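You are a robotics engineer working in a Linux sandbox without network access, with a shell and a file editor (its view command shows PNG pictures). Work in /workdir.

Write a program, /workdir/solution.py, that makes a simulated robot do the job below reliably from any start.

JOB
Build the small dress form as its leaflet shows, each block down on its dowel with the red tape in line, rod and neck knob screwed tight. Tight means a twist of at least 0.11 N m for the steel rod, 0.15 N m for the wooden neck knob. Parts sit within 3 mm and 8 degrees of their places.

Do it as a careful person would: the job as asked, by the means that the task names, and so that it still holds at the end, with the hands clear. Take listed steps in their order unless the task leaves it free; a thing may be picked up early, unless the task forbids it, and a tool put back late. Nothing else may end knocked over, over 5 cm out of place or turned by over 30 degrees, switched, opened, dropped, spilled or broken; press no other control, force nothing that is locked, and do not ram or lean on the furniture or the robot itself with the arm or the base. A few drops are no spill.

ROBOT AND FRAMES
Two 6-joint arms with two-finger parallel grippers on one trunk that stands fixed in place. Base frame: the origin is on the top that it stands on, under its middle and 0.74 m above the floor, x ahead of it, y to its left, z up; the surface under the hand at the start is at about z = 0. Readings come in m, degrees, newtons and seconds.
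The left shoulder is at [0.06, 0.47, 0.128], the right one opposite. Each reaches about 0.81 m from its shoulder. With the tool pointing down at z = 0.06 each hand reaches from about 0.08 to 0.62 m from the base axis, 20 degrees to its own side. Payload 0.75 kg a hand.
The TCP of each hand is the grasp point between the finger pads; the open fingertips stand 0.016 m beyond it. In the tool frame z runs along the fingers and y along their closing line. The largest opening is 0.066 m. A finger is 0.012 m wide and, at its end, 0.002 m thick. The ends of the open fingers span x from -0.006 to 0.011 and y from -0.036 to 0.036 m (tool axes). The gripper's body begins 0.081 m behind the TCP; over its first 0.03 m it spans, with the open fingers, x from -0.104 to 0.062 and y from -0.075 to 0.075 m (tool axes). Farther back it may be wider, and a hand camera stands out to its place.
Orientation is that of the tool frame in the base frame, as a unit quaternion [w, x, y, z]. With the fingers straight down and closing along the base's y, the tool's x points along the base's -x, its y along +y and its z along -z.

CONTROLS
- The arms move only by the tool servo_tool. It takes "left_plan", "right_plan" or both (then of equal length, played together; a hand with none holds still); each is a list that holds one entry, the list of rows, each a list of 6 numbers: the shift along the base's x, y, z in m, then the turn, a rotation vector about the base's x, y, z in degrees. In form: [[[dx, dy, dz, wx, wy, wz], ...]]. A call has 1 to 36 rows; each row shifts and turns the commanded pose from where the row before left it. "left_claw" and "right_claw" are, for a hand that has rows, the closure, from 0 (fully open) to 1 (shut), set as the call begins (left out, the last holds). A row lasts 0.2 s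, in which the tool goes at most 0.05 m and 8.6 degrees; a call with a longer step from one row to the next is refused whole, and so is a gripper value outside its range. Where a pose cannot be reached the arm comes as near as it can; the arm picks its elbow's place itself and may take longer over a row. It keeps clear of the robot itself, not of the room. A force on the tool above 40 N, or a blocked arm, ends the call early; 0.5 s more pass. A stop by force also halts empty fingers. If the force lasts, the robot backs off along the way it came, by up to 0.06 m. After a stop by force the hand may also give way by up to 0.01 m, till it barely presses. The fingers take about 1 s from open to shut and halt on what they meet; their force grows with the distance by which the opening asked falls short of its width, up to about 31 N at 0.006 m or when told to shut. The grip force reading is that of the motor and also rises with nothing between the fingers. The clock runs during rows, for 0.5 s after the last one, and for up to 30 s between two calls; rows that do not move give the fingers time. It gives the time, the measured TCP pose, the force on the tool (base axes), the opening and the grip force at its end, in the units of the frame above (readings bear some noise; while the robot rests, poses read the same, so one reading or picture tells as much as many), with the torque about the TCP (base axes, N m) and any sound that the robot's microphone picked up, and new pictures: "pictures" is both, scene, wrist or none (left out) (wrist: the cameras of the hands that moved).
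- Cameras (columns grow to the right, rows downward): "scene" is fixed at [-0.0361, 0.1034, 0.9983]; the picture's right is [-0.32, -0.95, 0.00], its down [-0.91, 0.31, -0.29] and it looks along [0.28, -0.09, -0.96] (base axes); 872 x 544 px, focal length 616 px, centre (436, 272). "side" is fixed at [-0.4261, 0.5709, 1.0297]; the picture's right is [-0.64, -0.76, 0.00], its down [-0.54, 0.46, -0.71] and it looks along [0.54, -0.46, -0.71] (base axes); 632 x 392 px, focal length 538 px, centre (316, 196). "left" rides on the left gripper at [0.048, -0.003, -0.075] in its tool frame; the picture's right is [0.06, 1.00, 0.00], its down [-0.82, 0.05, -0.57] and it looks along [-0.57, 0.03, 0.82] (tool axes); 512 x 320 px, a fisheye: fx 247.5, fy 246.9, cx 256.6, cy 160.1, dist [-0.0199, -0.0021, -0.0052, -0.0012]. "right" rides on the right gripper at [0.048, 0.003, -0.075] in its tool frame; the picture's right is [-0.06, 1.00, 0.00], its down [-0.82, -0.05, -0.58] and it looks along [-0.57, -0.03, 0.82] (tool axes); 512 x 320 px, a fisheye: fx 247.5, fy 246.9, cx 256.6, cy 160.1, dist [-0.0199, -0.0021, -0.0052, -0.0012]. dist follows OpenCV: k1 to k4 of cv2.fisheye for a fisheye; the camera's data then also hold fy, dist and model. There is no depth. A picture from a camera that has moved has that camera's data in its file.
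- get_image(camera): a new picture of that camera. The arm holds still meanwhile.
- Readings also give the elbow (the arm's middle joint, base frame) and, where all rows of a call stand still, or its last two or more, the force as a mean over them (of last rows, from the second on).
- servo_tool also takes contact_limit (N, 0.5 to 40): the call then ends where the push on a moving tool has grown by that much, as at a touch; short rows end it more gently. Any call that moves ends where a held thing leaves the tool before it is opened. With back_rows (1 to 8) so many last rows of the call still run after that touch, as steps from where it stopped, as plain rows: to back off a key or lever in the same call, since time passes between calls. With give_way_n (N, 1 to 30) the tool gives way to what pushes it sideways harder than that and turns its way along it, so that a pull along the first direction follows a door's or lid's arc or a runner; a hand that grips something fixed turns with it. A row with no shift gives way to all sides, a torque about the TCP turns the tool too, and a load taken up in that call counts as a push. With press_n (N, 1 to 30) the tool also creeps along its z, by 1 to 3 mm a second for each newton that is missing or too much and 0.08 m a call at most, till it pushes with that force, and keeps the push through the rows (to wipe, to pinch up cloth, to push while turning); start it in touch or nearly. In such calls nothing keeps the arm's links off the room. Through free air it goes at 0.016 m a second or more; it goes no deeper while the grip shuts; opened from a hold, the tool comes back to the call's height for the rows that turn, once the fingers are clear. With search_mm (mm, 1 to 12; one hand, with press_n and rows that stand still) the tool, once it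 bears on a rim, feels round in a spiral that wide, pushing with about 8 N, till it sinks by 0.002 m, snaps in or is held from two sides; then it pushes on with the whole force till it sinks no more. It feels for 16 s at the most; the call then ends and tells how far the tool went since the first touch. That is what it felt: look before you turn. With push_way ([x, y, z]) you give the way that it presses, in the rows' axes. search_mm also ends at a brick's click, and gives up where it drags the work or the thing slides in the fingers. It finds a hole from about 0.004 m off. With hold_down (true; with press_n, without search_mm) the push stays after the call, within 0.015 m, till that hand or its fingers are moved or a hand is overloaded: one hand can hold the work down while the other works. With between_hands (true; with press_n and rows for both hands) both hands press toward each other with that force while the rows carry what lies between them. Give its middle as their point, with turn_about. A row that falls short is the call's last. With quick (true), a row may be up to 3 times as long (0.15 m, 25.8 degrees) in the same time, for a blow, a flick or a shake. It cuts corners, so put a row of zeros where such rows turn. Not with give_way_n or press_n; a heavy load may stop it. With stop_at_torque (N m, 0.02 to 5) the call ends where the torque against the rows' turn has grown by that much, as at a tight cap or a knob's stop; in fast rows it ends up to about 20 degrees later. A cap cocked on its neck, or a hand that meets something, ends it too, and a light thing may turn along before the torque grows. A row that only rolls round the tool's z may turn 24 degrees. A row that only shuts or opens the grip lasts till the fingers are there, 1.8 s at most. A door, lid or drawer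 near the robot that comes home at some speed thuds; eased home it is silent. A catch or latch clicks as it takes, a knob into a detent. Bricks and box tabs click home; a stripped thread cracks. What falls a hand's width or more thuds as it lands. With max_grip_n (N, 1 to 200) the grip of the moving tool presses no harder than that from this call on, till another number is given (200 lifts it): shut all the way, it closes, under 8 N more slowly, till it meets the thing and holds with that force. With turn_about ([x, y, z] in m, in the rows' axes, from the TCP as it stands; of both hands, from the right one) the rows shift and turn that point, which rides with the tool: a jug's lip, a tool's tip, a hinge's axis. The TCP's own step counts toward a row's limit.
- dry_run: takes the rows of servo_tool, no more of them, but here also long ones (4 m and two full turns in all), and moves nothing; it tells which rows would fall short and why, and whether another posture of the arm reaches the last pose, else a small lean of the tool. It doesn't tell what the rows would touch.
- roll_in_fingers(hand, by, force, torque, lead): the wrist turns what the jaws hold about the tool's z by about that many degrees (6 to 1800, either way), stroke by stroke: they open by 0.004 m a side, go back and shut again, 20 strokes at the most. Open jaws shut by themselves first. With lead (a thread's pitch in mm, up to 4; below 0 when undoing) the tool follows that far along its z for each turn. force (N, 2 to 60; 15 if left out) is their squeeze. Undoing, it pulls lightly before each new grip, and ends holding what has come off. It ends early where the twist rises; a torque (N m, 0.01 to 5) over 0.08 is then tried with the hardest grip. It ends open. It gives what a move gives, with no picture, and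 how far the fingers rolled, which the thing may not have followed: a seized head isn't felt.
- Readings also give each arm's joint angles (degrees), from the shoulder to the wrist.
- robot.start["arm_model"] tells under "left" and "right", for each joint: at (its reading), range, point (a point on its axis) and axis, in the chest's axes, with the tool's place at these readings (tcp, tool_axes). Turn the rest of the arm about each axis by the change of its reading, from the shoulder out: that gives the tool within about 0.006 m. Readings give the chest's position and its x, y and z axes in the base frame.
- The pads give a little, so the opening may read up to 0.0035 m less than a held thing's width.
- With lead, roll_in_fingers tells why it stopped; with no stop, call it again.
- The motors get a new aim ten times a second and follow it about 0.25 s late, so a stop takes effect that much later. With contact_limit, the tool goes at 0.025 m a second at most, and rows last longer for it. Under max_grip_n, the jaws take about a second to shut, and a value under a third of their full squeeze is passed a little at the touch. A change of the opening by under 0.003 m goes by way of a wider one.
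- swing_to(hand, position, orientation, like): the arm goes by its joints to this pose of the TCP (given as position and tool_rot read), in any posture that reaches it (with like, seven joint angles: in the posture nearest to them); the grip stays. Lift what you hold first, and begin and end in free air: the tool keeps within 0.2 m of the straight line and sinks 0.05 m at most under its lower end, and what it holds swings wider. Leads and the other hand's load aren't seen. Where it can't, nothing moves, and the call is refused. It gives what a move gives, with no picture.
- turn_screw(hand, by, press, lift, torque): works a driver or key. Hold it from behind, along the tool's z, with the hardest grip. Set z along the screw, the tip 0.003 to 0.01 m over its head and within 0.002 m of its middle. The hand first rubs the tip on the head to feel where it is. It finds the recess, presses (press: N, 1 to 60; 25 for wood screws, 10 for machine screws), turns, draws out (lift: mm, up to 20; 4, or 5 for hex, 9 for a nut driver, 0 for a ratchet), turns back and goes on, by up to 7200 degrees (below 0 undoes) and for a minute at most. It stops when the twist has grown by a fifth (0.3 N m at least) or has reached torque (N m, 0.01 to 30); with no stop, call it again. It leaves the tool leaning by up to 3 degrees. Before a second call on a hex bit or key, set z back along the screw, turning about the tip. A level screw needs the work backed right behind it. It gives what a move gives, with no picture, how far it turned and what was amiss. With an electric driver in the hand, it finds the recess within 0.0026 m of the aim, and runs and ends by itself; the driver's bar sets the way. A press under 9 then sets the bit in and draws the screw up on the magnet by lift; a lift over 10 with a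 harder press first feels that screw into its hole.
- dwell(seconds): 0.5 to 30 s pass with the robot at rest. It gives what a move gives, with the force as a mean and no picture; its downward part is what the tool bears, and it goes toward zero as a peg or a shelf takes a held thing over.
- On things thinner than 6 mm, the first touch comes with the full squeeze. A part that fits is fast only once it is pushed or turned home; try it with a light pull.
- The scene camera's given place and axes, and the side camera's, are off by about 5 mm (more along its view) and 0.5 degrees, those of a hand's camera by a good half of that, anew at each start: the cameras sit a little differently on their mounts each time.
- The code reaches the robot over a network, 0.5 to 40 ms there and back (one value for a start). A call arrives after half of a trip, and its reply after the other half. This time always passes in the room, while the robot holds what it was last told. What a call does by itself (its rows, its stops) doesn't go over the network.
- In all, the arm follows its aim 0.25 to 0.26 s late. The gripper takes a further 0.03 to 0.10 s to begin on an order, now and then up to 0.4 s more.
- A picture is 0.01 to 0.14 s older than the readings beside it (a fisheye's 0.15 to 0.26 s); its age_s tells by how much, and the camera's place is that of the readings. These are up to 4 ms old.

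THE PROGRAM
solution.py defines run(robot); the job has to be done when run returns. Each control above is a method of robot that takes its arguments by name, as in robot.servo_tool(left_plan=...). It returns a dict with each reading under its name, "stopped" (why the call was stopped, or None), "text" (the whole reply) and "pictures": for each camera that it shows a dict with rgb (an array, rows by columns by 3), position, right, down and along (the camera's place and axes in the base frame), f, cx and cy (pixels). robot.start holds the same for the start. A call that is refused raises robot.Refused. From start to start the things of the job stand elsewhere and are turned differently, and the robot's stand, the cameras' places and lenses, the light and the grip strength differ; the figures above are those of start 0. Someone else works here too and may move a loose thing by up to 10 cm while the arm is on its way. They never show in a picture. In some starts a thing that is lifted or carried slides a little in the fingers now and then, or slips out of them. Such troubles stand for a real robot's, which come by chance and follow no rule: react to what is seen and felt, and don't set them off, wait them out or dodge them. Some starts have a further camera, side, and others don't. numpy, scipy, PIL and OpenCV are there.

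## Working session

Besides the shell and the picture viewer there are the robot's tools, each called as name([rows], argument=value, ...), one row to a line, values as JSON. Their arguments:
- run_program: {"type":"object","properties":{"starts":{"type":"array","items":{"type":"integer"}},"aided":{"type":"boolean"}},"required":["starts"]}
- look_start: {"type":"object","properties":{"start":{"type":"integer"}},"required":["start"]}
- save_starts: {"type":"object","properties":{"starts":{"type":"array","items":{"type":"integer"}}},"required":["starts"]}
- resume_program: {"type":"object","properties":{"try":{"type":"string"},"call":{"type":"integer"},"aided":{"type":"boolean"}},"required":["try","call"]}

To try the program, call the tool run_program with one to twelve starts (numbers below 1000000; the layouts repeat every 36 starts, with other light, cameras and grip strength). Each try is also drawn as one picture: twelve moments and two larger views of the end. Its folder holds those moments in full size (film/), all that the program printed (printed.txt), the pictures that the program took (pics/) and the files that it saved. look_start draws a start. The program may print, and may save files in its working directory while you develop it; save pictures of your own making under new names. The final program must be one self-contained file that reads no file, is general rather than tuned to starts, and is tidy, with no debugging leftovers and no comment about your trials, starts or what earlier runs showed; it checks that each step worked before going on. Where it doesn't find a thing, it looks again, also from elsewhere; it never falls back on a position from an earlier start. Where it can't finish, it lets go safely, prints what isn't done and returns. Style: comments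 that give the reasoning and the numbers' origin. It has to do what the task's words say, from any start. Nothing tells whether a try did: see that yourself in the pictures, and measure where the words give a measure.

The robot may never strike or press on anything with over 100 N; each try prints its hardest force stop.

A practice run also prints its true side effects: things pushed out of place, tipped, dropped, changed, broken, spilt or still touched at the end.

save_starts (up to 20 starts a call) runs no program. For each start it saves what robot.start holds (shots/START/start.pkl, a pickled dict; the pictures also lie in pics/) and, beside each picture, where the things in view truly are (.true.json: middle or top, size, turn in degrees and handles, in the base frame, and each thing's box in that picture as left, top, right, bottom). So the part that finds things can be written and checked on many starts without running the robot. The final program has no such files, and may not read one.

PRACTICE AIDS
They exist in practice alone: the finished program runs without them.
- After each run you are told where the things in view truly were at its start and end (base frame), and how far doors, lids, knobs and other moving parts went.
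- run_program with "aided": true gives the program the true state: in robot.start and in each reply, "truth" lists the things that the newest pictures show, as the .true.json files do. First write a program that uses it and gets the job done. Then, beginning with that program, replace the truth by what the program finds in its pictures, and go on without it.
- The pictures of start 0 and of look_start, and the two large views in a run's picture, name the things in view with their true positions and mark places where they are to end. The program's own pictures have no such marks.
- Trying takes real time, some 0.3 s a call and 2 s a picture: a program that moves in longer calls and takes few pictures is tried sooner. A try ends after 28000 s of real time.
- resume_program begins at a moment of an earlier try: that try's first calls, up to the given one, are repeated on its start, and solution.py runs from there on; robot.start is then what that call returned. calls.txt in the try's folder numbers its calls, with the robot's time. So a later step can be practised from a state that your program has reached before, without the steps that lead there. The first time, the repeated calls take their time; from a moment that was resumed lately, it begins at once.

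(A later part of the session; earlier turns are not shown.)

run_program(starts=[38,41,42,53,55,57,62,64,65,66,67,71], aided=true)

```text
start 38: the program ran to its end; ended at 1388 s after 868 calls; force stops 0; side effects: none; picture: runs/023_start38/film.png
truly, at the start (base frame, m): dress form foot middle [0.139, 0.084, 0.017], turned -93.0 degrees; turned wooden riser middle [0.31, 0.096, 0.016], turned -30.0 degrees; hip block middle [0.326, 0.245, 0.035], turned -84.0 degrees; high hip block middle [0.185, 0.363, 0.032], turned -140.0 degrees; waist block middle [0.071, 0.291, 0.022], turned 57.0 degrees; bust block middle [0.332, 0.4, 0.039], turned 109.0 degrees; shoulder block middle [0.192, 0.251, 0.031], turned -169.0 degrees; neck piece middle [0.163, -0.137, 0.021], turned 106.0 degrees; steel rod middle [0.31, -0.215, 0.149], turned 90.0 degrees; wooden neck knob middle [0.125, -0.051, 0.015], turned 156.0 degrees; orange t-shirt middle [0.493, -0.294, 0.029], its own corners (two of the hem, then the upper outer ends) [[0.473, -0.342, 0.002], [0.479, -0.276, 0.001], [0.473, -0.208, 0.001], [0.531, -0.359, 0.001]], the middle of its top edge [0.508, -0.239, 0.022], 20% lying open; green t-shirt middle [0.483, 0.404, 0.029], its own corners (two of the hem, then the upper outer ends) [[0.503, 0.452, 0.002], [0.497, 0.386, 0.001], [0.503, 0.318, 0.001], [0.445, 0.469, 0.001]], the middle of its top edge [0.468, 0.349, 0.022], 20% lying open; purple shorts middle [0.315, 0.684, 0.022], its own corners (two of the hem, then the upper outer ends) [[0.292, 0.628, 0.002], [0.297, 0.737, 0.001], [0.32, 0.731, 0.015], [0.342, 0.723, 0.001]], the middle of its top edge [0.299, 0.77, 0.024], 29% lying open; block board middle [0.24, 0.305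, 0.006], turned -90.0 degrees; stem board middle [0.24, -0.165, 0.012], turned -90.0 degrees
truly, at the end (base frame, m): dress form foot middle [0.139, 0.084, 0.017], turned -94.0 degrees; turned wooden riser middle [0.139, 0.084, 0.063], turned 0.0 degrees; hip block middle [0.138, 0.085, 0.102], turned 33.0 degrees; high hip block middle [0.138, 0.084, 0.137], turned 33.0 degrees; waist block middle [0.139, 0.083, 0.17], turned 33.0 degrees; bust block middle [0.141, 0.081, 0.21], turned 32.0 degrees; shoulder block middle [0.14, 0.083, 0.248], turned 33.0 degrees; neck piece middle [0.139, 0.084, 0.276], turned 63.0 degrees; steel rod middle [0.139, 0.084, 0.159], turned -137.0 degrees; wooden neck knob middle [0.139, 0.084, 0.299], turned 17.0 degrees; folded blue t-shirt middle [0.455, -0.266, 0.63], turned -91.0 degrees; green t-shirt middle [0.483, 0.404, 0.029], its own corners (two of the hem, then the upper outer ends) [[0.503, 0.452, 0.002], [0.497, 0.386, 0.001], [0.503, 0.318, 0.001], [0.445, 0.469, 0.001]], the middle of its top edge [0.468, 0.349, 0.022], 20% lying open; folded yellow t-shirt middle [0.445, -0.27, 0.651], turned -89.0 degrees; orange t-shirt middle [0.493, -0.294, 0.029], its own corners (two of the hem, then the upper outer ends) [[0.473, -0.342, 0.002], [0.479, -0.276, 0.001], [0.473, -0.208, 0.001], [0.531, -0.359, 0.001]], the middle of its top edge [0.508, -0.239, 0.022], 20% lying open; purple shorts middle [0.315, 0.684, 0.022], its own corners (two of the hem, then the upper outer ends) [[0.292, 0.628, 0.002], [0.297, 0.737, 0.001], [0.32, 0.731, 0.015], [0.342, 0.723, 0.001]], the middle of its top edge [0.299, 0.77, 0.024], 29% lying open; block board middle [0.24, 0.305, 0.006], turned -90.0 degrees

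start 41: the program ran to its end; ended at 1482 s after 909 calls; force stops 0; side effects: none; picture: runs/023_start41/film.png
truly, at the start (base frame, m): dress form foot middle [0.201, -0.017, 0.017], turned -56.0 degrees; turned wooden riser middle [0.162, -0.21, 0.028], turned -84.0 degrees; hip block middle [0.276, 0.195, 0.035], turned -84.0 degrees; high hip block middle [0.189, 0.317, 0.032], turned -98.0 degrees; waist block middle [0.097, 0.255, 0.034], turned -91.0 degrees; bust block middle [0.273, 0.317, 0.039], turned -94.0 degrees; shoulder block middle [0.189, 0.193, 0.031], turned -87.0 degrees; neck piece middle [0.074, -0.223, 0.009], turned -64.0 degrees; steel rod middle [0.26, -0.265, 0.149], turned 90.0 degrees; wooden neck knob middle [0.216, -0.219, 0.027], turned 39.0 degrees; dress form leaflet middle [0.425, 0.005, 0.133], turned -90.0 degrees; green t-shirt middle [0.432, 0.354, 0.029], its own corners (two of the hem, then the upper outer ends) [[0.452, 0.402, 0.002], [0.447, 0.336, 0.001], [0.453, 0.268, 0.001], [0.395, 0.419, 0.001]], the middle of its top edge [0.418, 0.299, 0.022], 20% lying open; block board middle [0.19, 0.255, 0.006], turned -90.0 degrees; stem board middle [0.19, -0.215, 0.012], turned -90.0 degrees; orange t-shirt middle [0.443, -0.343, 0.029], its own corners (two of the hem, then the upper outer ends) [[0.424, -0.391, 0.002], [0.429, -0.326, 0.001], [0.423, -0.258, 0.001], [0.481, -0.409, 0.001]], the middle of its top edge [0.458, -0.289, 0.022], 20% lying open
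truly, at the end (base frame, m): dress form foot middle [0.183, -0.053, 0.017], turned -57.0 degrees; turned wooden riser middle [0.183, -0.053, 0.063], turned 76.0 degrees; hip block middle [0.182, -0.053, 0.102], turned 49.0 degrees; high hip block middle [0.182, -0.053, 0.137], turned 50.0 degrees; waist block middle [0.183, -0.054, 0.17], turned 50.0 degrees; bust block middle [0.185, -0.056, 0.21], turned 48.0 degrees; shoulder block middle [0.184, -0.055, 0.248], turned 49.0 degrees; neck piece middle [0.183, -0.054, 0.276], turned -17.0 degrees; steel rod middle [0.183, -0.053, 0.159], turned -47.0 degrees; wooden neck knob middle [0.183, -0.053, 0.299], turned -67.0 degrees; green t-shirt middle [0.432, 0.354, 0.029], its own corners (two of the hem, then the upper outer ends) [[0.452, 0.402, 0.002], [0.447, 0.336, 0.001], [0.453, 0.268, 0.001], [0.395, 0.419, 0.001]], the middle of its top edge [0.418, 0.299, 0.022], 20% lying open; orange t-shirt middle [0.443, -0.343, 0.029], its own corners (two of the hem, then the upper outer ends) [[0.424, -0.391, 0.002], [0.429, -0.326, 0.001], [0.423, -0.258, 0.001], [0.481, -0.409, 0.001]], the middle of its top edge [0.458, -0.289, 0.022], 20% lying open; purple shorts middle [0.264, 0.634, 0.022], its own corners (two of the hem, then the upper outer ends) [[0.241, 0.578, 0.002], [0.247, 0.687, 0.001], [0.27, 0.681, 0.015], [0.292, 0.674, 0.001]], the middle of its top edge [0.249, 0.72, 0.024], 29% lying open

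start 42: the program ran to its end; ended at 1775 s after 1127 calls; force stops 0; side effects: none; picture: runs/023_start42/film.png
truly, at the start (base frame, m): dress form foot middle [0.14, -0.029, 0.017], turned 11.0 degrees; turned wooden riser middle [0.16, -0.326, 0.016], turned 140.0 degrees; hip block middle [0.109, 0.146, 0.035], turned 83.0 degrees; high hip block middle [0.154, 0.329, 0.032], turned -15.0 degrees; waist block middle [0.011, 0.175, 0.022], turned 178.0 degrees; bust block middle [0.261, 0.308, 0.039], turned -170.0 degrees; shoulder block middle [0.228, 0.114, 0.026], turned 22.0 degrees; neck piece middle [0.101, -0.163, 0.021], turned -126.0 degrees; steel rod middle [0.259, -0.259, 0.149], turned 89.0 degrees; wooden neck knob middle [0.034, -0.095, 0.015], turned 91.0 degrees; dress form leaflet middle [0.428, 0.011, 0.133], turned -89.0 degrees; block board middle [0.19, 0.255, 0.006], turned -90.0 degrees; stem board middle [0.19, -0.208, 0.012], turned -91.0 degrees; green t-shirt middle [0.432, 0.354, 0.029], its own corners (two of the hem, then the upper outer ends) [[0.452, 0.402, 0.002], [0.447, 0.336, 0.001], [0.453, 0.268, 0.001], [0.395, 0.419, 0.001]], the middle of its top edge [0.418, 0.299, 0.022], 20% lying open; orange t-shirt middle [0.443, -0.343, 0.029], its own corners (two of the hem, then the upper outer ends) [[0.424, -0.391, 0.002], [0.429, -0.326, 0.001], [0.423, -0.258, 0.001], [0.481, -0.409, 0.001]], the middle of its top edge [0.458, -0.289, 0.022], 20% lying open; thread stand base middle [0.325, 0.005, 0.638], turned -90.0 degrees
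truly, at the end (base frame, m): dress form foot middle [0.144, -0.049, 0.017], turned 0.0 degrees; turned wooden riser middle [0.145, -0.048, 0.063], turned -17.0 degrees; hip block middle [0.144, -0.047, 0.102], turned 24.0 degrees; high hip block middle [0.144, -0.048, 0.137], turned 24.0 degrees; waist block middle [0.145, -0.049, 0.17], turned 24.0 degrees; bust block middle [0.146, -0.052, 0.21], turned 23.0 degrees; shoulder block middle [0.145, -0.049, 0.248], turned 23.0 degrees; neck piece middle [0.145, -0.048, 0.276], turned 169.0 degrees; steel rod middle [0.144, -0.049, 0.159], turned -59.0 degrees; wooden neck knob middle [0.144, -0.049, 0.299], turned -91.0 degrees; folded brown shorts middle [0.382, 0.331, 0.627], turned -91.0 degrees; folded teal shorts middle [0.385, 0.329, 0.643], turned -89.0 degrees; green t-shirt middle [0.432, 0.354, 0.029], its own corners (two of the hem, then the upper outer ends) [[0.452, 0.402, 0.002], [0.447, 0.336, 0.001], [0.453, 0.268, 0.001], [0.395, 0.419, 0.001]], the middle of its top edge [0.418, 0.299, 0.022], 20% lying open; orange t-shirt middle [0.443, -0.343, 0.029], its own corners (two of the hem, then the upper outer ends) [[0.424, -0.391, 0.002], [0.429, -0.326, 0.001], [0.423, -0.258, 0.001], [0.481, -0.409, 0.001]], the middle of its top edge [0.458, -0.289, 0.022], 20% lying open; purple shorts middle [0.264, 0.634, 0.022], its own corners (two of the hem, then the upper outer ends) [[0.241, 0.578, 0.002], [0.247, 0.687, 0.001], [0.27, 0.681, 0.015], [0.292, 0.674, 0.001]], the middle of its top edge [0.249, 0.72, 0.024], 29% lying open

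start 53: the program ran to its end; ended at 1508 s after 945 calls; force stops 0; side effects: none; picture: runs/023_start53/film.png
truly, at the start (base frame, m): dress form foot middle [0.292, -0.12, 0.017], turned 93.0 degrees; turned wooden riser middle [0.385, -0.421, 0.016], turned -134.0 degrees; hip block middle [0.376, 0.095, 0.035], turned -84.0 degrees; high hip block middle [0.224, 0.251, 0.032], turned -41.0 degrees; waist block middle [0.133, -0.222, 0.022], turned 103.0 degrees; bust block middle [0.358, 0.212, 0.039], turned 150.0 degrees; shoulder block middle [0.255, 0.003, 0.019], turned 4.0 degrees; neck piece middle [0.198, -0.318, 0.021], turned -115.0 degrees; steel rod middle [0.36, -0.365, 0.149], turned 90.0 degrees; wooden neck knob middle [0.297, -0.33, 0.027], turned -87.0 degrees; block board middle [0.29, 0.155, 0.006], turned -90.0 degrees; dress form leaflet middle [0.528, -0.076, 0.133], turned -90.0 degrees; stem board middle [0.29, -0.315, 0.012], turned -90.0 degrees; thread stand base middle [0.425, -0.095, 0.638], turned -90.0 degrees; folded blue t-shirt middle [0.505, -0.415, 0.63], turned -91.0 degrees; orange t-shirt middle [0.544, -0.443, 0.029], its own corners (two of the hem, then the upper outer ends) [[0.524, -0.491, 0.002], [0.529, -0.426, 0.001], [0.523, -0.358, 0.001], [0.581, -0.509, 0.001]], the middle of its top edge [0.558, -0.389, 0.022], 20% lying open
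truly, at the end (base frame, m): dress form foot middle [0.343, -0.151, 0.017], turned 90.0 degrees; turned wooden riser middle [0.344, -0.151, 0.063], turned 139.0 degrees; hip block middle [0.344, -0.149, 0.102], turned -19.0 degrees; high hip block middle [0.344, -0.149, 0.137], turned -21.0 degrees; waist block middle [0.344, -0.151, 0.17], turned -21.0 degrees; bust block middle [0.343, -0.154, 0.21], turned -19.0 degrees; shoulder block middle [0.344, -0.152, 0.248], turned -20.0 degrees; neck piece middle [0.344, -0.15, 0.276], turned 177.0 degrees; steel rod middle [0.343, -0.151, 0.159], turned 175.0 degrees; wooden neck knob middle [0.343, -0.151, 0.299], turned -64.0 degrees; folded blue t-shirt middle [0.505, -0.415, 0.63], turned -91.0 degrees; folded yellow t-shirt middle [0.495, -0.419, 0.651], turned -89.0 degrees; purple shorts middle [0.364, 0.534, 0.022], its own corners (two of the hem, then the upper outer ends) [[0.341, 0.478, 0.002], [0.347, 0.587, 0.001], [0.37, 0.581, 0.015], [0.392, 0.574, 0.001]], the middle of its top edge [0.349, 0.62, 0.024], 29% lying open; orange t-shirt middle [0.544, -0.443, 0.029], its own corners (two of the hem, then the upper outer ends) [[0.524, -0.491, 0.002], [0.529, -0.426, 0.001], [0.523, -0.358, 0.001], [0.581, -0.509, 0.001]], the middle of its top edge [0.558, -0.389, 0.022], 20% lying open; folded teal shorts middle [0.485, 0.229, 0.643], turned -89.0 degrees; stem board middle [0.29, -0.315, 0.012], turned -90.0 degrees

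start 55: the program ran to its end; ended at 1797 s after 1024 calls; force stops 0; side effects: none; picture: runs/023_start55/film.png
truly, at the start (base frame, m): dress form foot middle [0.165, -0.11, 0.017], turned -76.0 degrees; turned wooden riser middle [0.3, -0.057, 0.016], turned 166.0 degrees; hip block middle [0.326, 0.095, 0.035], turned -84.0 degrees; high hip block middle [0.183, 0.242, 0.032], turned 79.0 degrees; waist block middle [0.1, 0.112, 0.029], turned 132.0 degrees; bust block middle [0.318, 0.212, 0.039], turned 81.0 degrees; shoulder block middle [0.232, 0.058, 0.031], turned 53.0 degrees; neck piece middle [0.149, -0.205, 0.013], turned 180.0 degrees; steel rod middle [0.315, -0.36, 0.149], turned 89.0 degrees; wooden neck knob middle [0.339, -0.158, 0.015], turned -59.0 degrees; dress form leaflet middle [0.481, -0.097, 0.133], turned -90.0 degrees; stem board middle [0.246, -0.31, 0.012], turned -91.0 degrees; block board middle [0.24, 0.155, 0.006], turned -90.0 degrees; green t-shirt middle [0.483, 0.254, 0.029], its own corners (two of the hem, then the upper outer ends) [[0.502, 0.302, 0.002], [0.497, 0.236, 0.001], [0.503, 0.168, 0.001], [0.445, 0.319, 0.001]], the middle of its top edge [0.468, 0.199, 0.022], 20% lying open; orange t-shirt middle [0.494, -0.443, 0.029], its own corners (two of the hem, then the upper outer ends) [[0.474, -0.491, 0.002], [0.479, -0.426, 0.001], [0.473, -0.358, 0.001], [0.531, -0.509, 0.001]], the middle of its top edge [0.508, -0.389, 0.022], 20% lying open; thread stand base middle [0.375, -0.095, 0.638], turned -90.0 degrees
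truly, at the end (base frame, m): dress form foot middle [0.166, -0.112, 0.017], turned -82.0 degrees; turned wooden riser middle [0.167, -0.112, 0.063], turned -145.0 degrees; hip block middle [0.165, -0.111, 0.102], turned 60.0 degrees; high hip block middle [0.165, -0.112, 0.137], turned 61.0 degrees; waist block middle [0.167, -0.112, 0.17], turned 61.0 degrees; bust block middle [0.17, -0.114, 0.21], turned 59.0 degrees; shoulder block middle [0.168, -0.113, 0.248], turned 60.0 degrees; neck piece middle [0.167, -0.112, 0.276], turned 133.0 degrees; steel rod middle [0.166, -0.112, 0.159], turned -51.0 degrees; wooden neck knob middle [0.166, -0.112, 0.299], turned -137.0 degrees; folded blue t-shirt middle [0.455, -0.415, 0.63], turned -91.0 degrees; folded yellow t-shirt middle [0.445, -0.42, 0.651], turned -89.0 degrees; orange t-shirt middle [0.494, -0.443, 0.029], its own corners (two of the hem, then the upper outer ends) [[0.474, -0.491, 0.002], [0.479, -0.426, 0.001], [0.473, -0.358, 0.001], [0.531, -0.509, 0.001]], the middle of its top edge [0.508, -0.389, 0.022], 20% lying open; folded brown shorts middle [0.432, 0.231, 0.627], turned -91.0 degrees; purple shorts middle [0.314, 0.534, 0.022], its own corners (two of the hem, then the upper outer ends) [[0.291, 0.478, 0.002], [0.297, 0.587, 0.001], [0.32, 0.581, 0.015], [0.342, 0.574, 0.001]], the middle of its top edge [0.299, 0.62, 0.024], 29% lying open; green t-shirt middle [0.483, 0.254, 0.029], its own corners (two of the hem, then the upper outer ends) [[0.502, 0.302, 0.002], [0.497, 0.236, 0.001], [0.503, 0.168, 0.001], [0.445, 0.319, 0.001]], the middle of its top edge [0.468, 0.199, 0.022], 20% lying open

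start 57: the program ran to its end; ended at 1948 s after 1150 calls; force stops 0; side effects: none; picture: runs/023_start57/film.png
truly, at the start (base frame, m): dress form foot middle [0.168, 0.032, 0.017], turned 7.0 degrees; turned wooden riser middle [0.177, -0.266, 0.016], turned 121.0 degrees; hip block middle [0.315, 0.205, 0.035], turned -91.0 degrees; high hip block middle [0.231, 0.466, 0.02], turned 2.0 degrees; waist block middle [0.259, 0.342, 0.034], turned -104.0 degrees; bust block middle [0.125, 0.347, 0.039], turned 38.0 degrees; shoulder block middle [0.204, 0.188, 0.031], turned -69.0 degrees; neck piece middle [0.314, -0.01, 0.009], turned -2.0 degrees; steel rod middle [0.307, -0.19, 0.149], turned 99.0 degrees; wooden neck knob middle [0.293, -0.296, 0.015], turned 128.0 degrees; green t-shirt middle [0.483, 0.404, 0.029], its own corners (two of the hem, then the upper outer ends) [[0.503, 0.452, 0.002], [0.497, 0.386, 0.001], [0.503, 0.318, 0.001], [0.445, 0.469, 0.001]], the middle of its top edge [0.468, 0.349, 0.022], 20% lying open; orange t-shirt middle [0.493, -0.294, 0.029], its own corners (two of the hem, then the upper outer ends) [[0.473, -0.342, 0.002], [0.479, -0.276, 0.001], [0.473, -0.208, 0.001], [0.531, -0.359, 0.001]], the middle of its top edge [0.508, -0.239, 0.022], 20% lying open; block board middle [0.24, 0.305, 0.006], turned -90.0 degrees; purple shorts middle [0.315, 0.684, 0.022], its own corners (two of the hem, then the upper outer ends) [[0.292, 0.628, 0.002], [0.297, 0.737, 0.001], [0.32, 0.731, 0.015], [0.342, 0.723, 0.001]], the middle of its top edge [0.299, 0.77, 0.024], 29% lying open
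truly, at the end (base frame, m): dress form foot middle [0.173, 0.061, 0.017], turned 2.0 degrees; turned wooden riser middle [0.172, 0.061, 0.063], turned -47.0 degrees; hip block middle [0.173, 0.059, 0.102], turned -145.0 degrees; high hip block middle [0.173, 0.06, 0.137], turned -145.0 degrees; waist block middle [0.172, 0.06, 0.17], turned -146.0 degrees; bust block middle [0.17, 0.063, 0.21], turned -146.0 degrees; shoulder block middle [0.172, 0.061, 0.248], turned -147.0 degrees; neck piece middle [0.173, 0.06, 0.276], turned 15.0 degrees; steel rod middle [0.173, 0.061, 0.159], turned 153.0 degrees; wooden neck knob middle [0.173, 0.061, 0.299], turned -152.0 degrees; green t-shirt middle [0.483, 0.404, 0.029], its own corners (two of the hem, then the upper outer ends) [[0.503, 0.452, 0.002], [0.497, 0.386, 0.001], [0.503, 0.318, 0.001], [0.445, 0.469, 0.001]], the middle of its top edge [0.468, 0.349, 0.022], 20% lying open; orange t-shirt middle [0.493, -0.294, 0.029], its own corners (two of the hem, then the upper outer ends) [[0.473, -0.342, 0.002], [0.479, -0.276, 0.001], [0.473, -0.208, 0.001], [0.531, -0.359, 0.001]], the middle of its top edge [0.508, -0.239, 0.022], 20% lying open; purple shorts middle [0.315, 0.684, 0.022], its own corners (two of the hem, then the upper outer ends) [[0.292, 0.628, 0.002], [0.297, 0.737, 0.001], [0.32, 0.731, 0.015], [0.342, 0.723, 0.001]], the middle of its top edge [0.299, 0.77, 0.024], 29% lying open; block board middle [0.261, 0.305, 0.006], turned -94.0 degrees

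start 62: the program ran to its end; ended at 1425 s after 920 calls; force stops 0; side effects: none; picture: runs/023_start62/film.png
truly, at the start (base frame, m): dress form foot middle [0.229, 0.047, 0.017], turned -87.0 degrees; turned wooden riser middle [0.269, -0.097, 0.017], turned 152.0 degrees; hip block middle [0.376, 0.195, 0.035], turned -84.0 degrees; high hip block middle [0.2, 0.325, 0.032], turned -167.0 degrees; waist block middle [0.372, -0.085, 0.022], turned -159.0 degrees; bust block middle [0.115, 0.205, 0.027], turned -69.0 degrees; shoulder block middle [0.355, 0.312, 0.031], turned -134.0 degrees; neck piece middle [0.379, -0.018, 0.009], turned 84.0 degrees; steel rod middle [0.36, -0.265, 0.149], turned 90.0 degrees; wooden neck knob middle [0.37, 0.047, 0.015], turned 84.0 degrees; dress form leaflet middle [0.525, 0.005, 0.133], turned -90.0 degrees; stem board middle [0.29, -0.215, 0.012], turned -90.0 degrees; block board middle [0.29, 0.255, 0.006], turned -90.0 degrees; green t-shirt middle [0.532, 0.354, 0.029], its own corners (two of the hem, then the upper outer ends) [[0.552, 0.402, 0.002], [0.547, 0.336, 0.001], [0.553, 0.268, 0.001], [0.495, 0.419, 0.001]], the middle of its top edge [0.518, 0.299, 0.022], 20% lying open; orange t-shirt middle [0.543, -0.343, 0.029], its own corners (two of the hem, then the upper outer ends) [[0.524, -0.391, 0.002], [0.529, -0.326, 0.001], [0.523, -0.258, 0.001], [0.581, -0.409, 0.001]], the middle of its top edge [0.558, -0.289, 0.022], 20% lying open; thread stand base middle [0.425, 0.005, 0.638], turned -90.0 degrees
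truly, at the end (base frame, m): dress form foot middle [0.199, 0.065, 0.017], turned -87.0 degrees; turned wooden riser middle [0.2, 0.065, 0.063], turned 1.0 degrees; hip block middle [0.201, 0.064, 0.102], turned -138.0 degrees; high hip block middle [0.2, 0.065, 0.137], turned -137.0 degrees; waist block middle [0.199, 0.066, 0.17], turned -138.0 degrees; bust block middle [0.197, 0.068, 0.21], turned -138.0 degrees; shoulder block middle [0.198, 0.066, 0.248], turned -139.0 degrees; neck piece middle [0.199, 0.065, 0.276], turned 95.0 degrees; steel rod middle [0.199, 0.065, 0.159], turned -47.0 degrees; wooden neck knob middle [0.199, 0.065, 0.299], turned 7.0 degrees; folded brown shorts middle [0.482, 0.331, 0.627], turned -91.0 degrees; folded teal shorts middle [0.485, 0.329, 0.643], turned -89.0 degrees; folded blue t-shirt middle [0.505, -0.315, 0.63], turned -91.0 degrees; folded yellow t-shirt middle [0.495, -0.319, 0.651], turned -89.0 degrees; orange t-shirt middle [0.543, -0.343, 0.029], its own corners (two of the hem, then the upper outer ends) [[0.524, -0.391, 0.002], [0.529, -0.326, 0.001], [0.523, -0.258, 0.001], [0.581, -0.409, 0.001]], the middle of its top edge [0.558, -0.289, 0.022], 20% lying open; green t-shirt middle [0.532, 0.354, 0.029], its own corners (two of the hem, then the upper outer ends) [[0.552, 0.402, 0.002], [0.547, 0.336, 0.001], [0.553, 0.268, 0.001], [0.495, 0.419, 0.001]], the middle of its top edge [0.518, 0.299, 0.022], 20% lying open

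start 64: the program ran to its end; ended at 1755 s after 1077 calls; force stops 0; side effects: none; picture: runs/023_start64/film.png
truly, at the start (base frame, m): dress form foot middle [0.28, 0.001, 0.017], turned 66.0 degrees; turned wooden riser middle [0.2, -0.325, 0.016], turned 118.0 degrees; hip block middle [0.326, 0.208, 0.035], turned -85.0 degrees; high hip block middle [0.24, 0.331, 0.032], turned -99.0 degrees; waist block middle [0.131, 0.285, 0.034], turned -153.0 degrees; bust block middle [0.324, 0.33, 0.039], turned -95.0 degrees; shoulder block middle [0.238, 0.207, 0.031], turned -88.0 degrees; neck piece middle [0.161, -0.108, 0.014], turned -174.0 degrees; steel rod middle [0.31, -0.265, 0.149], turned 90.0 degrees; wooden neck knob middle [0.28, -0.12, 0.02], turned 78.0 degrees; block board middle [0.24, 0.269, 0.006], turned -91.0 degrees; dress form leaflet middle [0.475, 0.005, 0.133], turned -90.0 degrees; green t-shirt middle [0.483, 0.354, 0.029], its own corners (two of the hem, then the upper outer ends) [[0.503, 0.402, 0.002], [0.497, 0.336, 0.001], [0.503, 0.268, 0.001], [0.445, 0.419, 0.001]], the middle of its top edge [0.468, 0.299, 0.022], 20% lying open; stem board middle [0.24, -0.215, 0.012], turned -90.0 degrees; orange t-shirt middle [0.493, -0.344, 0.029], its own corners (two of the hem, then the upper outer ends) [[0.473, -0.392, 0.002], [0.479, -0.326, 0.001], [0.473, -0.258, 0.001], [0.531, -0.409, 0.001]], the middle of its top edge [0.508, -0.289, 0.022], 20% lying open
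truly, at the end (base frame, m): dress form foot middle [0.215, 0.079, 0.017], turned 66.0 degrees; turned wooden riser middle [0.215, 0.079, 0.063], turned -94.0 degrees; hip block middle [0.216, 0.078, 0.102], turned -133.0 degrees; high hip block middle [0.216, 0.078, 0.137], turned -132.0 degrees; waist block middle [0.215, 0.079, 0.17], turned -134.0 degrees; bust block middle [0.213, 0.081, 0.21], turned -135.0 degrees; shoulder block middle [0.214, 0.08, 0.248], turned -135.0 degrees; neck piece middle [0.215, 0.079, 0.276], turned -46.0 degrees; steel rod middle [0.215, 0.079, 0.159], turned 178.0 degrees; wooden neck knob middle [0.215, 0.079, 0.299], turned 49.0 degrees; green t-shirt middle [0.483, 0.354, 0.029], its own corners (two of the hem, then the upper outer ends) [[0.503, 0.402, 0.002], [0.497, 0.336, 0.001], [0.503, 0.268, 0.001], [0.445, 0.419, 0.001]], the middle of its top edge [0.468, 0.299, 0.022], 20% lying open; orange t-shirt middle [0.493, -0.344, 0.029], its own corners (two of the hem, then the upper outer ends) [[0.473, -0.392, 0.002], [0.479, -0.326, 0.001], [0.473, -0.258, 0.001], [0.531, -0.409, 0.001]], the middle of its top edge [0.508, -0.289, 0.022], 20% lying open; purple shorts middle [0.315, 0.634, 0.022], its own corners (two of the hem, then the upper outer ends) [[0.292, 0.578, 0.002], [0.297, 0.687, 0.001], [0.32, 0.681, 0.015], [0.342, 0.673, 0.001]], the middle of its top edge [0.299, 0.72, 0.024], 29% lying open; block board middle [0.24, 0.269, 0.006], turned -91.0 degrees

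start 65: the program ran to its end; ended at 1656 s after 1041 calls; force stops 0; side effects: none; picture: runs/023_start65/film.png
truly, at the start (base frame, m): dress form foot middle [0.268, -0.083, 0.017], turned 6.0 degrees; turned wooden riser middle [0.379, -0.067, 0.016], turned 108.0 degrees; hip block middle [0.376, 0.145, 0.035], turned -84.0 degrees; high hip block middle [0.262, 0.319, 0.032], turned -13.0 degrees; waist block middle [0.179, 0.189, 0.034], turned 0.0 degrees; bust block middle [0.374, 0.304, 0.039], turned 78.0 degrees; shoulder block middle [0.292, 0.106, 0.031], turned 78.0 degrees; neck piece middle [0.212, -0.189, 0.021], turned -20.0 degrees; steel rod middle [0.367, -0.303, 0.149], turned 93.0 degrees; wooden neck knob middle [0.15, -0.348, 0.011], turned 107.0 degrees; block board middle [0.29, 0.205, 0.006], turned -90.0 degrees; stem board middle [0.294, -0.257, 0.012], turned -87.0 degrees; dress form leaflet middle [0.531, -0.037, 0.133], turned -90.0 degrees; green t-shirt middle [0.533, 0.304, 0.029], its own corners (two of the hem, then the upper outer ends) [[0.553, 0.352, 0.002], [0.547, 0.286, 0.001], [0.553, 0.218, 0.001], [0.495, 0.369, 0.001]], the middle of its top edge [0.518, 0.249, 0.022], 20% lying open; orange t-shirt middle [0.543, -0.394, 0.029], its own corners (two of the hem, then the upper outer ends) [[0.523, -0.442, 0.002], [0.529, -0.376, 0.001], [0.523, -0.308, 0.001], [0.581, -0.459, 0.001]], the middle of its top edge [0.558, -0.339, 0.022], 20% lying open
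truly, at the end (base frame, m): dress form foot middle [0.254, -0.1, 0.017], turned 11.0 degrees; turned wooden riser middle [0.254, -0.1, 0.063], turned -170.0 degrees; hip block middle [0.255, -0.099, 0.102], turned -44.0 degrees; high hip block middle [0.255, -0.099, 0.137], turned -43.0 degrees; waist block middle [0.254, -0.1, 0.17], turned -45.0 degrees; bust block middle [0.252, -0.102, 0.21], turned -45.0 degrees; shoulder block middle [0.253, -0.101, 0.248], turned -45.0 degrees; neck piece middle [0.254, -0.1, 0.276], turned -123.0 degrees; steel rod middle [0.254, -0.1, 0.159], turned -58.0 degrees; wooden neck knob middle [0.254, -0.1, 0.299], turned 119.0 degrees; orange t-shirt middle [0.543, -0.394, 0.029], its own corners (two of the hem, then the upper outer ends) [[0.523, -0.442, 0.002], [0.529, -0.376, 0.001], [0.523, -0.308, 0.001], [0.581, -0.459, 0.001]], the middle of its top edge [0.558, -0.339, 0.022], 20% lying open; purple shorts middle [0.365, 0.584, 0.022], its own corners (two of the hem, then the upper outer ends) [[0.342, 0.528, 0.002], [0.347, 0.637, 0.001], [0.37, 0.631, 0.015], [0.392, 0.623, 0.001]], the middle of its top edge [0.349, 0.67, 0.024], 29% lying open; green t-shirt middle [0.533, 0.304, 0.029], its own corners (two of the hem, then the upper outer ends) [[0.553, 0.352, 0.002], [0.547, 0.286, 0.001], [0.553, 0.218, 0.001], [0.495, 0.369, 0.001]], the middle of its top edge [0.518, 0.249, 0.022], 20% lying open; stem board middle [0.295, -0.257, 0.012], turned -87.0 degrees

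start 66: the program ran to its end; ended at 1704 s after 1061 calls; force stops 0; side effects: none; picture: runs/023_start66/film.png
truly, at the start (base frame, m): dress form foot middle [0.189, 0.052, 0.017], turned -88.0 degrees; turned wooden riser middle [0.17, -0.057, 0.016], turned 118.0 degrees; hip block middle [0.276, 0.195, 0.035], turned -84.0 degrees; high hip block middle [0.189, 0.317, 0.032], turned -98.0 degrees; waist block middle [0.092, 0.319, 0.034], turned -54.0 degrees; bust block middle [0.273, 0.317, 0.039], turned -94.0 degrees; shoulder block middle [0.047, 0.209, 0.025], turned -77.0 degrees; neck piece middle [0.051, -0.102, 0.009], turned -136.0 degrees; steel rod middle [0.276, -0.236, 0.149], turned 94.0 degrees; wooden neck knob middle [0.039, -0.154, 0.015], turned -5.0 degrees; orange t-shirt middle [0.443, -0.344, 0.029], its own corners (two of the hem, then the upper outer ends) [[0.423, -0.392, 0.002], [0.429, -0.326, 0.001], [0.423, -0.258, 0.001], [0.481, -0.409, 0.001]], the middle of its top edge [0.458, -0.289, 0.022], 20% lying open; folded brown shorts middle [0.382, 0.331, 0.627], turned -91.0 degrees; folded teal shorts middle [0.385, 0.328, 0.643], turned -89.0 degrees; green t-shirt middle [0.433, 0.354, 0.029], its own corners (two of the hem, then the upper outer ends) [[0.453, 0.402, 0.002], [0.447, 0.336, 0.001], [0.453, 0.268, 0.001], [0.395, 0.419, 0.001]], the middle of its top edge [0.418, 0.299, 0.022], 20% lying open; block board middle [0.19, 0.255, 0.006], turned -90.0 degrees; stem board middle [0.203, -0.192, 0.012], turned -86.0 degrees
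truly, at the end (base frame, m): dress form foot middle [0.187, 0.055, 0.017], turned -91.0 degrees; turned wooden riser middle [0.187, 0.055, 0.063], turned -155.0 degrees; hip block middle [0.186, 0.055, 0.102], turned 53.0 degrees; high hip block middle [0.186, 0.055, 0.137], turned 55.0 degrees; waist block middle [0.187, 0.055, 0.17], turned 53.0 degrees; bust block middle [0.189, 0.053, 0.21], turned 54.0 degrees; shoulder block middle [0.188, 0.054, 0.248], turned 54.0 degrees; neck piece middle [0.186, 0.055, 0.276], turned 111.0 degrees; steel rod middle [0.187, 0.055, 0.159], turned 77.0 degrees; wooden neck knob middle [0.187, 0.055, 0.299], turned 99.0 degrees; folded brown shorts middle [0.382, 0.331, 0.627], turned -91.0 degrees; folded blue t-shirt middle [0.405, -0.316, 0.63], turned -91.0 degrees; folded teal shorts middle [0.385, 0.328, 0.643], turned -89.0 degrees; folded yellow t-shirt middle [0.395, -0.32, 0.651], turned -89.0 degrees; green t-shirt middle [0.433, 0.354, 0.029], its own corners (two of the hem, then the upper outer ends) [[0.453, 0.402, 0.002], [0.447, 0.336, 0.001], [0.453, 0.268, 0.001], [0.395, 0.419, 0.001]], the middle of its top edge [0.418, 0.299, 0.022], 20% lying open; orange t-shirt middle [0.443, -0.344, 0.029], its own corners (two of the hem, then the upper outer ends) [[0.423, -0.392, 0.002], [0.429, -0.326, 0.001], [0.423, -0.258, 0.001], [0.481, -0.409, 0.001]], the middle of its top edge [0.458, -0.289, 0.022], 20% lying open

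start 67: the program ran to its end; ended at 2786 s after 1750 calls; force stops 0; side effects: none; picture: runs/023_start67/film.png
truly, at the start (base frame, m): dress form foot middle [0.265, 0.015, 0.017], turned -64.0 degrees; turned wooden riser middle [0.183, -0.208, 0.028], turned -16.0 degrees; hip block middle [0.335, 0.166, 0.035], turned 90.0 degrees; high hip block middle [0.2, 0.347, 0.032], turned 127.0 degrees; waist block middle [0.138, 0.224, 0.034], turned 172.0 degrees; bust block middle [0.308, 0.328, 0.039], turned -75.0 degrees; shoulder block middle [0.24, 0.162, 0.031], turned -18.0 degrees; neck piece middle [0.261, -0.233, 0.021], turned -113.0 degrees; steel rod middle [0.31, -0.265, 0.149], turned 90.0 degrees; wooden neck knob middle [0.155, -0.117, 0.015], turned 122.0 degrees; dress form leaflet middle [0.475, 0.005, 0.133], turned -90.0 degrees; block board middle [0.24, 0.255, 0.006], turned -90.0 degrees; green t-shirt middle [0.482, 0.354, 0.029], its own corners (two of the hem, then the upper outer ends) [[0.502, 0.402, 0.002], [0.497, 0.336, 0.001], [0.503, 0.268, 0.001], [0.445, 0.419, 0.001]], the middle of its top edge [0.468, 0.299, 0.022], 20% lying open; stem board middle [0.24, -0.215, 0.012], turned -90.0 degrees; orange t-shirt middle [0.493, -0.343, 0.029], its own corners (two of the hem, then the upper outer ends) [[0.474, -0.391, 0.002], [0.479, -0.326, 0.001], [0.473, -0.258, 0.001], [0.531, -0.409, 0.001]], the middle of its top edge [0.508, -0.289, 0.022], 20% lying open; thread stand base middle [0.375, 0.005, 0.638], turned -90.0 degrees
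truly, at the end (base frame, m): dress form foot middle [0.223, -0.052, 0.017], turned -42.0 degrees; turned wooden riser middle [0.222, -0.052, 0.063], turned 163.0 degrees; hip block middle [0.224, -0.053, 0.102], turned -116.0 degrees; high hip block middle [0.224, -0.053, 0.137], turned -116.0 degrees; waist block middle [0.222, -0.052, 0.171], turned -115.0 degrees; bust block middle [0.219, -0.051, 0.211], turned -114.0 degrees; shoulder block middle [0.221, -0.051, 0.248], turned -115.0 degrees; neck piece middle [0.222, -0.052, 0.276], turned 42.0 degrees; steel rod middle [0.223, -0.052, 0.159], turned -101.0 degrees; wooden neck knob middle [0.273, 0.283, 0.027], turned -132.0 degrees; folded brown shorts middle [0.432, 0.331, 0.627], turned -91.0 degrees; folded teal shorts middle [0.435, 0.329, 0.643], turned -89.0 degrees; folded blue t-shirt middle [0.455, -0.315, 0.63], turned -91.0 degrees; folded yellow t-shirt middle [0.445, -0.32, 0.651], turned -89.0 degrees; red tape gun middle [0.44, 0.662, 0.649], turned -90.0 degrees; orange t-shirt middle [0.493, -0.343, 0.029], its own corners (two of the hem, then the upper outer ends) [[0.474, -0.391, 0.002], [0.479, -0.326, 0.001], [0.473, -0.258, 0.001], [0.531, -0.409, 0.001]], the middle of its top edge [0.508, -0.289, 0.022], 20% lying open

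start 71: the program ran to its end; ended at 1556 s after 968 calls; force stops 0; side effects: none; picture: runs/023_start71/film.png
truly, at the start (base frame, m): dress form foot middle [0.342, -0.088, 0.017], turned 3.0 degrees; turned wooden riser middle [0.343, -0.4, 0.016], turned 102.0 degrees; hip block middle [0.262, 0.038, 0.023], turned -24.0 degrees; high hip block middle [0.266, 0.357, 0.027], turned -126.0 degrees; waist block middle [0.157, 0.253, 0.031], turned -10.0 degrees; bust block middle [0.367, 0.106, 0.039], turned -86.0 degrees; shoulder block middle [0.226, 0.157, 0.031], turned -82.0 degrees; neck piece middle [0.299, -0.286, 0.021], turned 86.0 degrees; steel rod middle [0.36, -0.315, 0.149], turned 90.0 degrees; wooden neck knob middle [0.413, -0.193, 0.014], turned -81.0 degrees; dress form leaflet middle [0.528, -0.059, 0.133], turned -91.0 degrees; block board middle [0.29, 0.205, 0.006], turned -90.0 degrees; stem board middle [0.29, -0.265, 0.012], turned -90.0 degrees; green t-shirt middle [0.533, 0.304, 0.029], its own corners (two of the hem, then the upper outer ends) [[0.552, 0.352, 0.002], [0.547, 0.286, 0.001], [0.553, 0.218, 0.001], [0.495, 0.369, 0.001]], the middle of its top edge [0.518, 0.249, 0.022], 20% lying open; orange t-shirt middle [0.544, -0.393, 0.029], its own corners (two of the hem, then the upper outer ends) [[0.524, -0.441, 0.002], [0.529, -0.376, 0.001], [0.523, -0.308, 0.001], [0.581, -0.459, 0.001]], the middle of its top edge [0.558, -0.339, 0.022], 20% lying open; thread stand base middle [0.425, -0.045, 0.638], turned -90.0 degrees
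truly, at the end (base frame, m): dress form foot middle [0.279, -0.115, 0.017], turned -6.0 degrees; turned wooden riser middle [0.279, -0.114, 0.063], turned 22.0 degrees; hip block middle [0.281, -0.114, 0.102], turned -93.0 degrees; high hip block middle [0.28, -0.115, 0.137], turned -91.0 degrees; waist block middle [0.279, -0.115, 0.17], turned -92.0 degrees; bust block middle [0.276, -0.115, 0.21], turned -93.0 degrees; shoulder block middle [0.278, -0.115, 0.248], turned -92.0 degrees; neck piece middle [0.279, -0.115, 0.276], turned 159.0 degrees; steel rod middle [0.279, -0.115, 0.159], turned -68.0 degrees; wooden neck knob middle [0.279, -0.115, 0.299], turned 101.0 degrees; folded blue t-shirt middle [0.505, -0.365, 0.63], turned -91.0 degrees; folded yellow t-shirt middle [0.495, -0.369, 0.651], turned -89.0 degrees; folded brown shorts middle [0.482, 0.281, 0.627], turned -91.0 degrees; folded teal shorts middle [0.485, 0.279, 0.643], turned -89.0 degrees; purple shorts middle [0.364, 0.584, 0.022], its own corners (two of the hem, then the upper outer ends) [[0.341, 0.528, 0.002], [0.347, 0.637, 0.001], [0.37, 0.631, 0.015], [0.392, 0.624, 0.001]], the middle of its top edge [0.349, 0.67, 0.024], 29% lying open; orange t-shirt middle [0.544, -0.393, 0.029], its own corners (two of the hem, then the upper outer ends) [[0.524, -0.441, 0.002], [0.529, -0.376, 0.001], [0.523, -0.308, 0.001], [0.581, -0.459, 0.001]], the middle of its top edge [0.558, -0.339, 0.022], 20% lying open
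```

```bash
cd /workdir; for r in runs/023_*; do echo "#### $r"; grep -E 'attempt [0-9]|tightened|Not done|is built|Traceback|dislodge|shove|aside|^   \[' $r/out.txt | cut -c1-170; grep '^==' $r/out.txt | tail -1; done
```

```text
#### runs/023_start38
The rod is tightened with 0.19 N m.
  shove high hip block left [178.8 365.   21. ] 25.0 155.0
The neck knob is tightened with 0.22 N m.
The dress form is built.
== neck knob call 867 sim 1383 real 2327 cpu 64 rss 271
#### runs/023_start41
The rod is tightened with 0.19 N m.
   [602] servo_tool: stopped in row 11 (left hand): the held thing left the tool; the commanded pose is now the measured one ['heard: thud', 'stopped in row 11 (left hand
shoulder block, attempt 1: the left arm stopped: stopped in row 11 (left hand): the held thing left the tool; the commanded pose is now the measured one
The neck knob is tightened with 0.21 N m.
The dress form is built.
== neck knob call 908 sim 1477 real 2548 cpu 72 rss 232
#### runs/023_start42
The rod is tightened with 0.21 N m.
riser, attempt 1: the riser is not where it was expected
neck piece, attempt 1: the neck piece does not go onto the rod
    aside neck piece 0 [ 210. -186.   12.]
neck piece, attempt 2: the neck piece does not go onto the rod
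    aside neck piece 0 [ 156. -222.   12.]
   [928] servo_tool: stopped in row 21 (right hand): the held thing left the tool; the commanded pose is now the measured one ['stopped in row 21 (right hand): the held t
neck knob, attempt 1: the right arm stopped: stopped in row 21 (right hand): the held thing left the tool; the commanded pose is now the measured one
The neck knob is tightened with 0.22 N m.
The dress form is built.
== neck knob call 1126 sim 1769 real 2946 cpu 73 rss 239
#### runs/023_start53
rod, attempt 1: the foot is not where it was expected
The rod is tightened with 0.18 N m.
The neck knob is tightened with 0.23 N m.
The dress form is built.
== neck knob call 944 sim 1502 real 2613 cpu 101 rss 239
#### runs/023_start55
The rod is tightened with 0.23 N m.
   [367] servo_tool: stopped in row 11 (left hand): the held thing left the tool; the commanded pose is now the measured one ['heard: thud', 'stopped in row 11 (left hand
high hip block, attempt 1: the left arm stopped: stopped in row 11 (left hand): the held thing left the tool; the commanded pose is now the measured one
   [408] servo_tool: stopped in row 4 (left hand): the held thing left the tool; the commanded pose is now the measured one ['stopped in row 4 (left hand): the held thing
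high hip block, attempt 2: the left arm stopped: stopped in row 4 (left hand): the held thing left the tool; the commanded pose is now the measured one
   [624] servo_tool: stopped in row 10 (left hand): the held thing left the tool; the commanded pose is now the measured one ['stopped in row 10 (left hand): the held thi
shoulder block, attempt 1: the left arm stopped: stopped in row 10 (left hand): the held thing left the tool; the commanded pose is now the measured one
  dislodge shoulder block 0 0.07 0.038 108.0
    aside shoulder block 30 [200.3 162.3  25.1]
  dislodge neck piece 1 0.26 0.018 104.0
neck piece, attempt 1: the fingers are 0 mm apart instead of 18 mm
The neck knob is tightened with 0.23 N m.
The dress form is built.
== neck knob call 1023 sim 1790 real 2841 cpu 94 rss 245
#### runs/023_start57
The rod is tightened with 0.18 N m.
   [381] servo_tool: stopped in row 9 (left hand): the held thing left the tool; the commanded pose is now the measured one ['stopped in row 9 (left hand): the held thing
hip block, attempt 1: the left arm stopped: stopped in row 9 (left hand): the held thing left the tool; the commanded pose is now the measured one
  shove bust block left [120.9 352.6  21. ] 207.0 133.0
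  shove bust block left [ 80.1 342.8   9.2] 23.0 133.0
  shove bust block left [113.8 345.1  15.1] 215.0 146.0
   [749] servo_tool: stopped in row 35 (left hand): the held thing left the tool; the commanded pose is now the measured one ['stopped in row 35 (left hand): the held thi
shoulder block, attempt 1: the left arm stopped: stopped in row 35 (left hand): the held thing left the tool; the commanded pose is now the measured one
   [816] servo_tool: stopped in row 11 (left hand): the held thing left the tool; the commanded pose is now the measured one ['heard: thud', 'stopped in row 11 (left hand
shoulder block, attempt 2: the left arm stopped: stopped in row 11 (left hand): the held thing left the tool; the commanded pose is now the measured one
The neck knob is tightened with 0.26 N m.
The dress form is built.
== neck knob call 1149 sim 1943 real 2958 cpu 93 rss 271
#### runs/023_start62
The rod is tightened with 0.19 N m.
shoulder block, attempt 1: the shoulder block is not where it was expected
The neck knob is tightened with 0.26 N m.
The dress form is built.
== neck knob call 919 sim 1419 real 2410 cpu 71 rss 244
#### runs/023_start64
The rod is tightened with 0.22 N m.
   [431] servo_tool: stopped in row 8 (left hand): the held thing left the tool; the commanded pose is now the measured one ['stopped in row 8 (left hand): the held thing
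high hip block, attempt 1: the left arm stopped: stopped in row 8 (left hand): the held thing left the tool; the commanded pose is now the measured one
   [595] servo_tool: stopped in row 9 (left hand): the held thing left the tool; the commanded pose is now the measured one ['stopped in row 9 (left hand): the held thing
waist block, attempt 1: the left arm stopped: stopped in row 9 (left hand): the held thing left the tool; the commanded pose is now the measured one
The neck knob is tightened with 0.25 N m.
The dress form is built.
== neck knob call 1076 sim 1750 real 2824 cpu 85 rss 239
#### runs/023_start65
The rod is tightened with 0.25 N m.
riser, attempt 1: the riser is not where it was expected
   [629] servo_tool: stopped in row 4 (left hand): the held thing left the tool; the commanded pose is now the measured one ['stopped in row 4 (left hand): the held thing
shoulder block, attempt 1: the left arm stopped: stopped in row 4 (left hand): the held thing left the tool; the commanded pose is now the measured one
   [671] servo_tool: stopped in row 4 (left hand): the held thing left the tool; the commanded pose is now the measured one ['stopped in row 4 (left hand): the held thing
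shoulder block, attempt 2: the left arm stopped: stopped in row 4 (left hand): the held thing left the tool; the commanded pose is now the measured one
The neck knob is tightened with 0.21 N m.
The dress form is built.
== neck knob call 1040 sim 1651 real 2705 cpu 83 rss 240
#### runs/023_start66
   [261] servo_tool: None ["left hand out of reach, approached as far as the arm can: row 24 (row 24: the arm would meet the robot's body; short by 0.01 m and 2.0 degrees
rod, attempt 1: the left arm stopped: out of reach
The rod is tightened with 0.28 N m.
   [713] servo_tool: stopped in row 16 (left hand): the held thing left the tool; the commanded pose is now the measured one ['heard: thud', 'stopped in row 16 (left hand
shoulder block, attempt 1: the left arm stopped: stopped in row 16 (left hand): the held thing left the tool; the commanded pose is now the measured one
The neck knob is tightened with 0.23 N m.
The dress form is built.
== neck knob call 1060 sim 1700 real 2896 cpu 102 rss 244
#### runs/023_start67
The rod is tightened with 0.18 N m.
  dislodge neck knob 1 -0.2 0.028 0.0
    aside neck knob 0 [156.  84.   0.]
  dislodge neck knob 0 -0.64 0.028 0.0
    aside neck knob 0 [282.  84.   0.]
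  dislodge neck knob 0 -0.72 0.028 0.0
    aside neck knob 0 [ 84. 210.   0.]
  dislodge neck knob 0 -0.68 0.028 0.0
    aside neck knob 0 [228. 336.  12.]
  dislodge neck knob 0 -0.74 0.028 0.0
    aside neck knob 0 [ 84. 210.   0.]
  dislodge neck knob 0 -0.74 0.028 0.0
    aside neck knob 0 [174. 300.  12.]
  dislodge neck knob 0 -0.69 0.028 0.0
    aside neck knob 0 [102. 120.   0.]
neck knob, attempt 1: the neck knob could not be brought into a grasp that suits
  dislodge neck knob 0 -0.6 0.028 0.0
    aside neck knob 0 [300. 318.  12.]
  dislodge neck knob 0 -0.75 0.028 0.0
    aside neck knob 0 [210. 192.  12.]
  dislodge neck knob 0 -0.68 0.028 0.0
    aside neck knob 0 [102. 138.   0.]
  dislodge neck knob 0 -0.62 0.028 0.0
    aside neck knob 0 [246. 210.  12.]
  dislodge neck knob 0 -0.68 0.028 0.0
    aside neck knob 0 [282. 246.  12.]
  dislodge neck knob 0 -0.74 0.028 0.0
    aside neck knob 0 [282. 228.  12.]
  dislodge neck knob 0 -0.57 0.028 0.0
    aside neck knob 0 [ 84. 192.   0.]
neck knob, attempt 2: the neck knob could not be brought into a grasp that suits
  dislodge neck knob 0 -0.63 0.028 0.0
    aside neck knob 0 [300. 102.   0.]
  dislodge neck knob 0 -0.71 0.028 0.0
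    aside neck knob 0 [210. 264.  12.]
  dislodge neck knob 0 -0.74 0.028 0.0
    aside neck knob 0 [102. 138.   0.]
  dislodge neck knob 0 -0.56 0.028 0.0
    aside neck knob 0 [ 84. 228.   0.]
  dislodge neck knob 0 -0.68 0.028 0.0
    aside neck knob 0 [282. 174.  12.]
  dislodge neck knob 0 -0.72 0.028 0.0
    aside neck knob 0 [174. 282.  12.]
  dislodge neck knob 0 -0.68 0.028 0.0
    aside neck knob 0 [174. 210.  12.]
neck knob, attempt 3: the neck knob could not be brought into a grasp that suits
  dislodge neck knob 0 -0.71 0.028 0.0
    aside neck knob 0 [318.  30.   0.]
  dislodge neck knob 0 -0.7 0.028 0.0
    aside neck knob 0 [210. 318.  12.]
  dislodge neck knob 0 -0.73 0.028 0.0
    aside neck knob 0 [264. 228.  12.]
  dislodge neck knob 0 -0.69 0.028 0.0
    aside neck knob 0 [282. 102.   0.]
  dislodge neck knob 0 -0.66 0.028 0.0
    aside neck knob 0 [138.  84.   0.]
  dislodge neck knob 0 -0.65 0.028 0.0
    aside neck knob 0 [282. 210.  12.]
  dislodge neck knob 0 -0.72 0.028 0.0
    aside neck knob 0 [120.  12.   0.]
neck knob, attempt 4: the neck knob could not be brought into a grasp that suits
  dislodge neck knob 0 -0.64 0.028 0.0
    aside neck knob 0 [102. 192.   0.]
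  dislodge neck knob 0 -0.61 0.028 0.0
    aside neck knob 0 [318. 318.  12.]
  dislodge neck knob 0 -0.68 0.028 0.0
    aside neck knob 0 [174. 174.  12.]
  dislodge neck knob 0 -0.68 0.028 0.0
    aside neck knob 0 [318.  30.   0.]
  dislodge neck knob 0 -0.6 0.028 0.0
    aside neck knob 0 [174.  84.   0.]
  dislodge neck knob 0 -0.76 0.028 0.0
    aside neck knob 0 [300. 192.  12.]
  dislodge neck knob 0 -0.63 0.028 0.0
    aside neck knob 0 [138.  84.   0.]
neck knob, attempt 5: the neck knob could not be brought into a grasp that suits
  dislodge neck knob 0 -0.71 0.028 0.0
    aside neck knob 0 [282. 228.  12.]
  dislodge neck knob 0 -0.7 0.028 0.0
    aside neck knob 0 [174.  84.   0.]
  dislodge neck knob 0 -0.69 0.028 0.0
    aside neck knob 0 [174. 300.  12.]
  dislodge neck knob 0 -0.68 0.028 0.0
    aside neck knob 0 [174. 192.  12.]
  dislodge neck knob 0 -0.71 0.028 0.0
    aside neck knob 0 [138.  84.   0.]
  dislodge neck knob 0 -0.68 0.028 0.0
    aside neck knob 0 [ 84. 210.   0.]
  dislodge neck knob 0 -0.64 0.028 0.0
    aside neck knob 0 [ 84. 138.   0.]
neck knob, attempt 6: the neck knob could not be brought into a grasp that suits
  dislodge neck knob 0 -0.69 0.028 0.0
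    aside neck knob 0 [210. 210.  12.]
  dislodge neck knob 0 -0.77 0.028 0.0
    aside neck knob 0 [264. 174.  12.]
  dislodge neck knob 0 -0.65 0.028 0.0
    aside neck knob 0 [156.  84.   0.]
  dislodge neck knob 0 -0.74 0.028 0.0
    aside neck knob 0 [246. 192.  12.]
  dislodge neck knob 0 -0.68 0.028 0.0
    aside neck knob 0 [264. 174.  12.]
  dislodge neck knob 0 -0.77 0.028 0.0
    aside neck knob 0 [300. 336.  12.]
  dislodge neck knob 0 -0.72 0.028 0.0
    aside neck knob 0 [282. 282.  12.]
neck knob, attempt 7: the neck knob could not be brought into a grasp that suits
Not done: neck knob (7 attempts at the neck knob failed).
== neck piece call 704 sim 1179 real 1909 cpu 64 rss 234
#### runs/023_start71
The rod is tightened with 0.21 N m.
riser, attempt 1: the riser is not where it was expected
The neck knob is tightened with 0.24 N m.
The dress form is built.
== neck knob call 967 sim 1552 real 2648 cpu 90 rss 239
```

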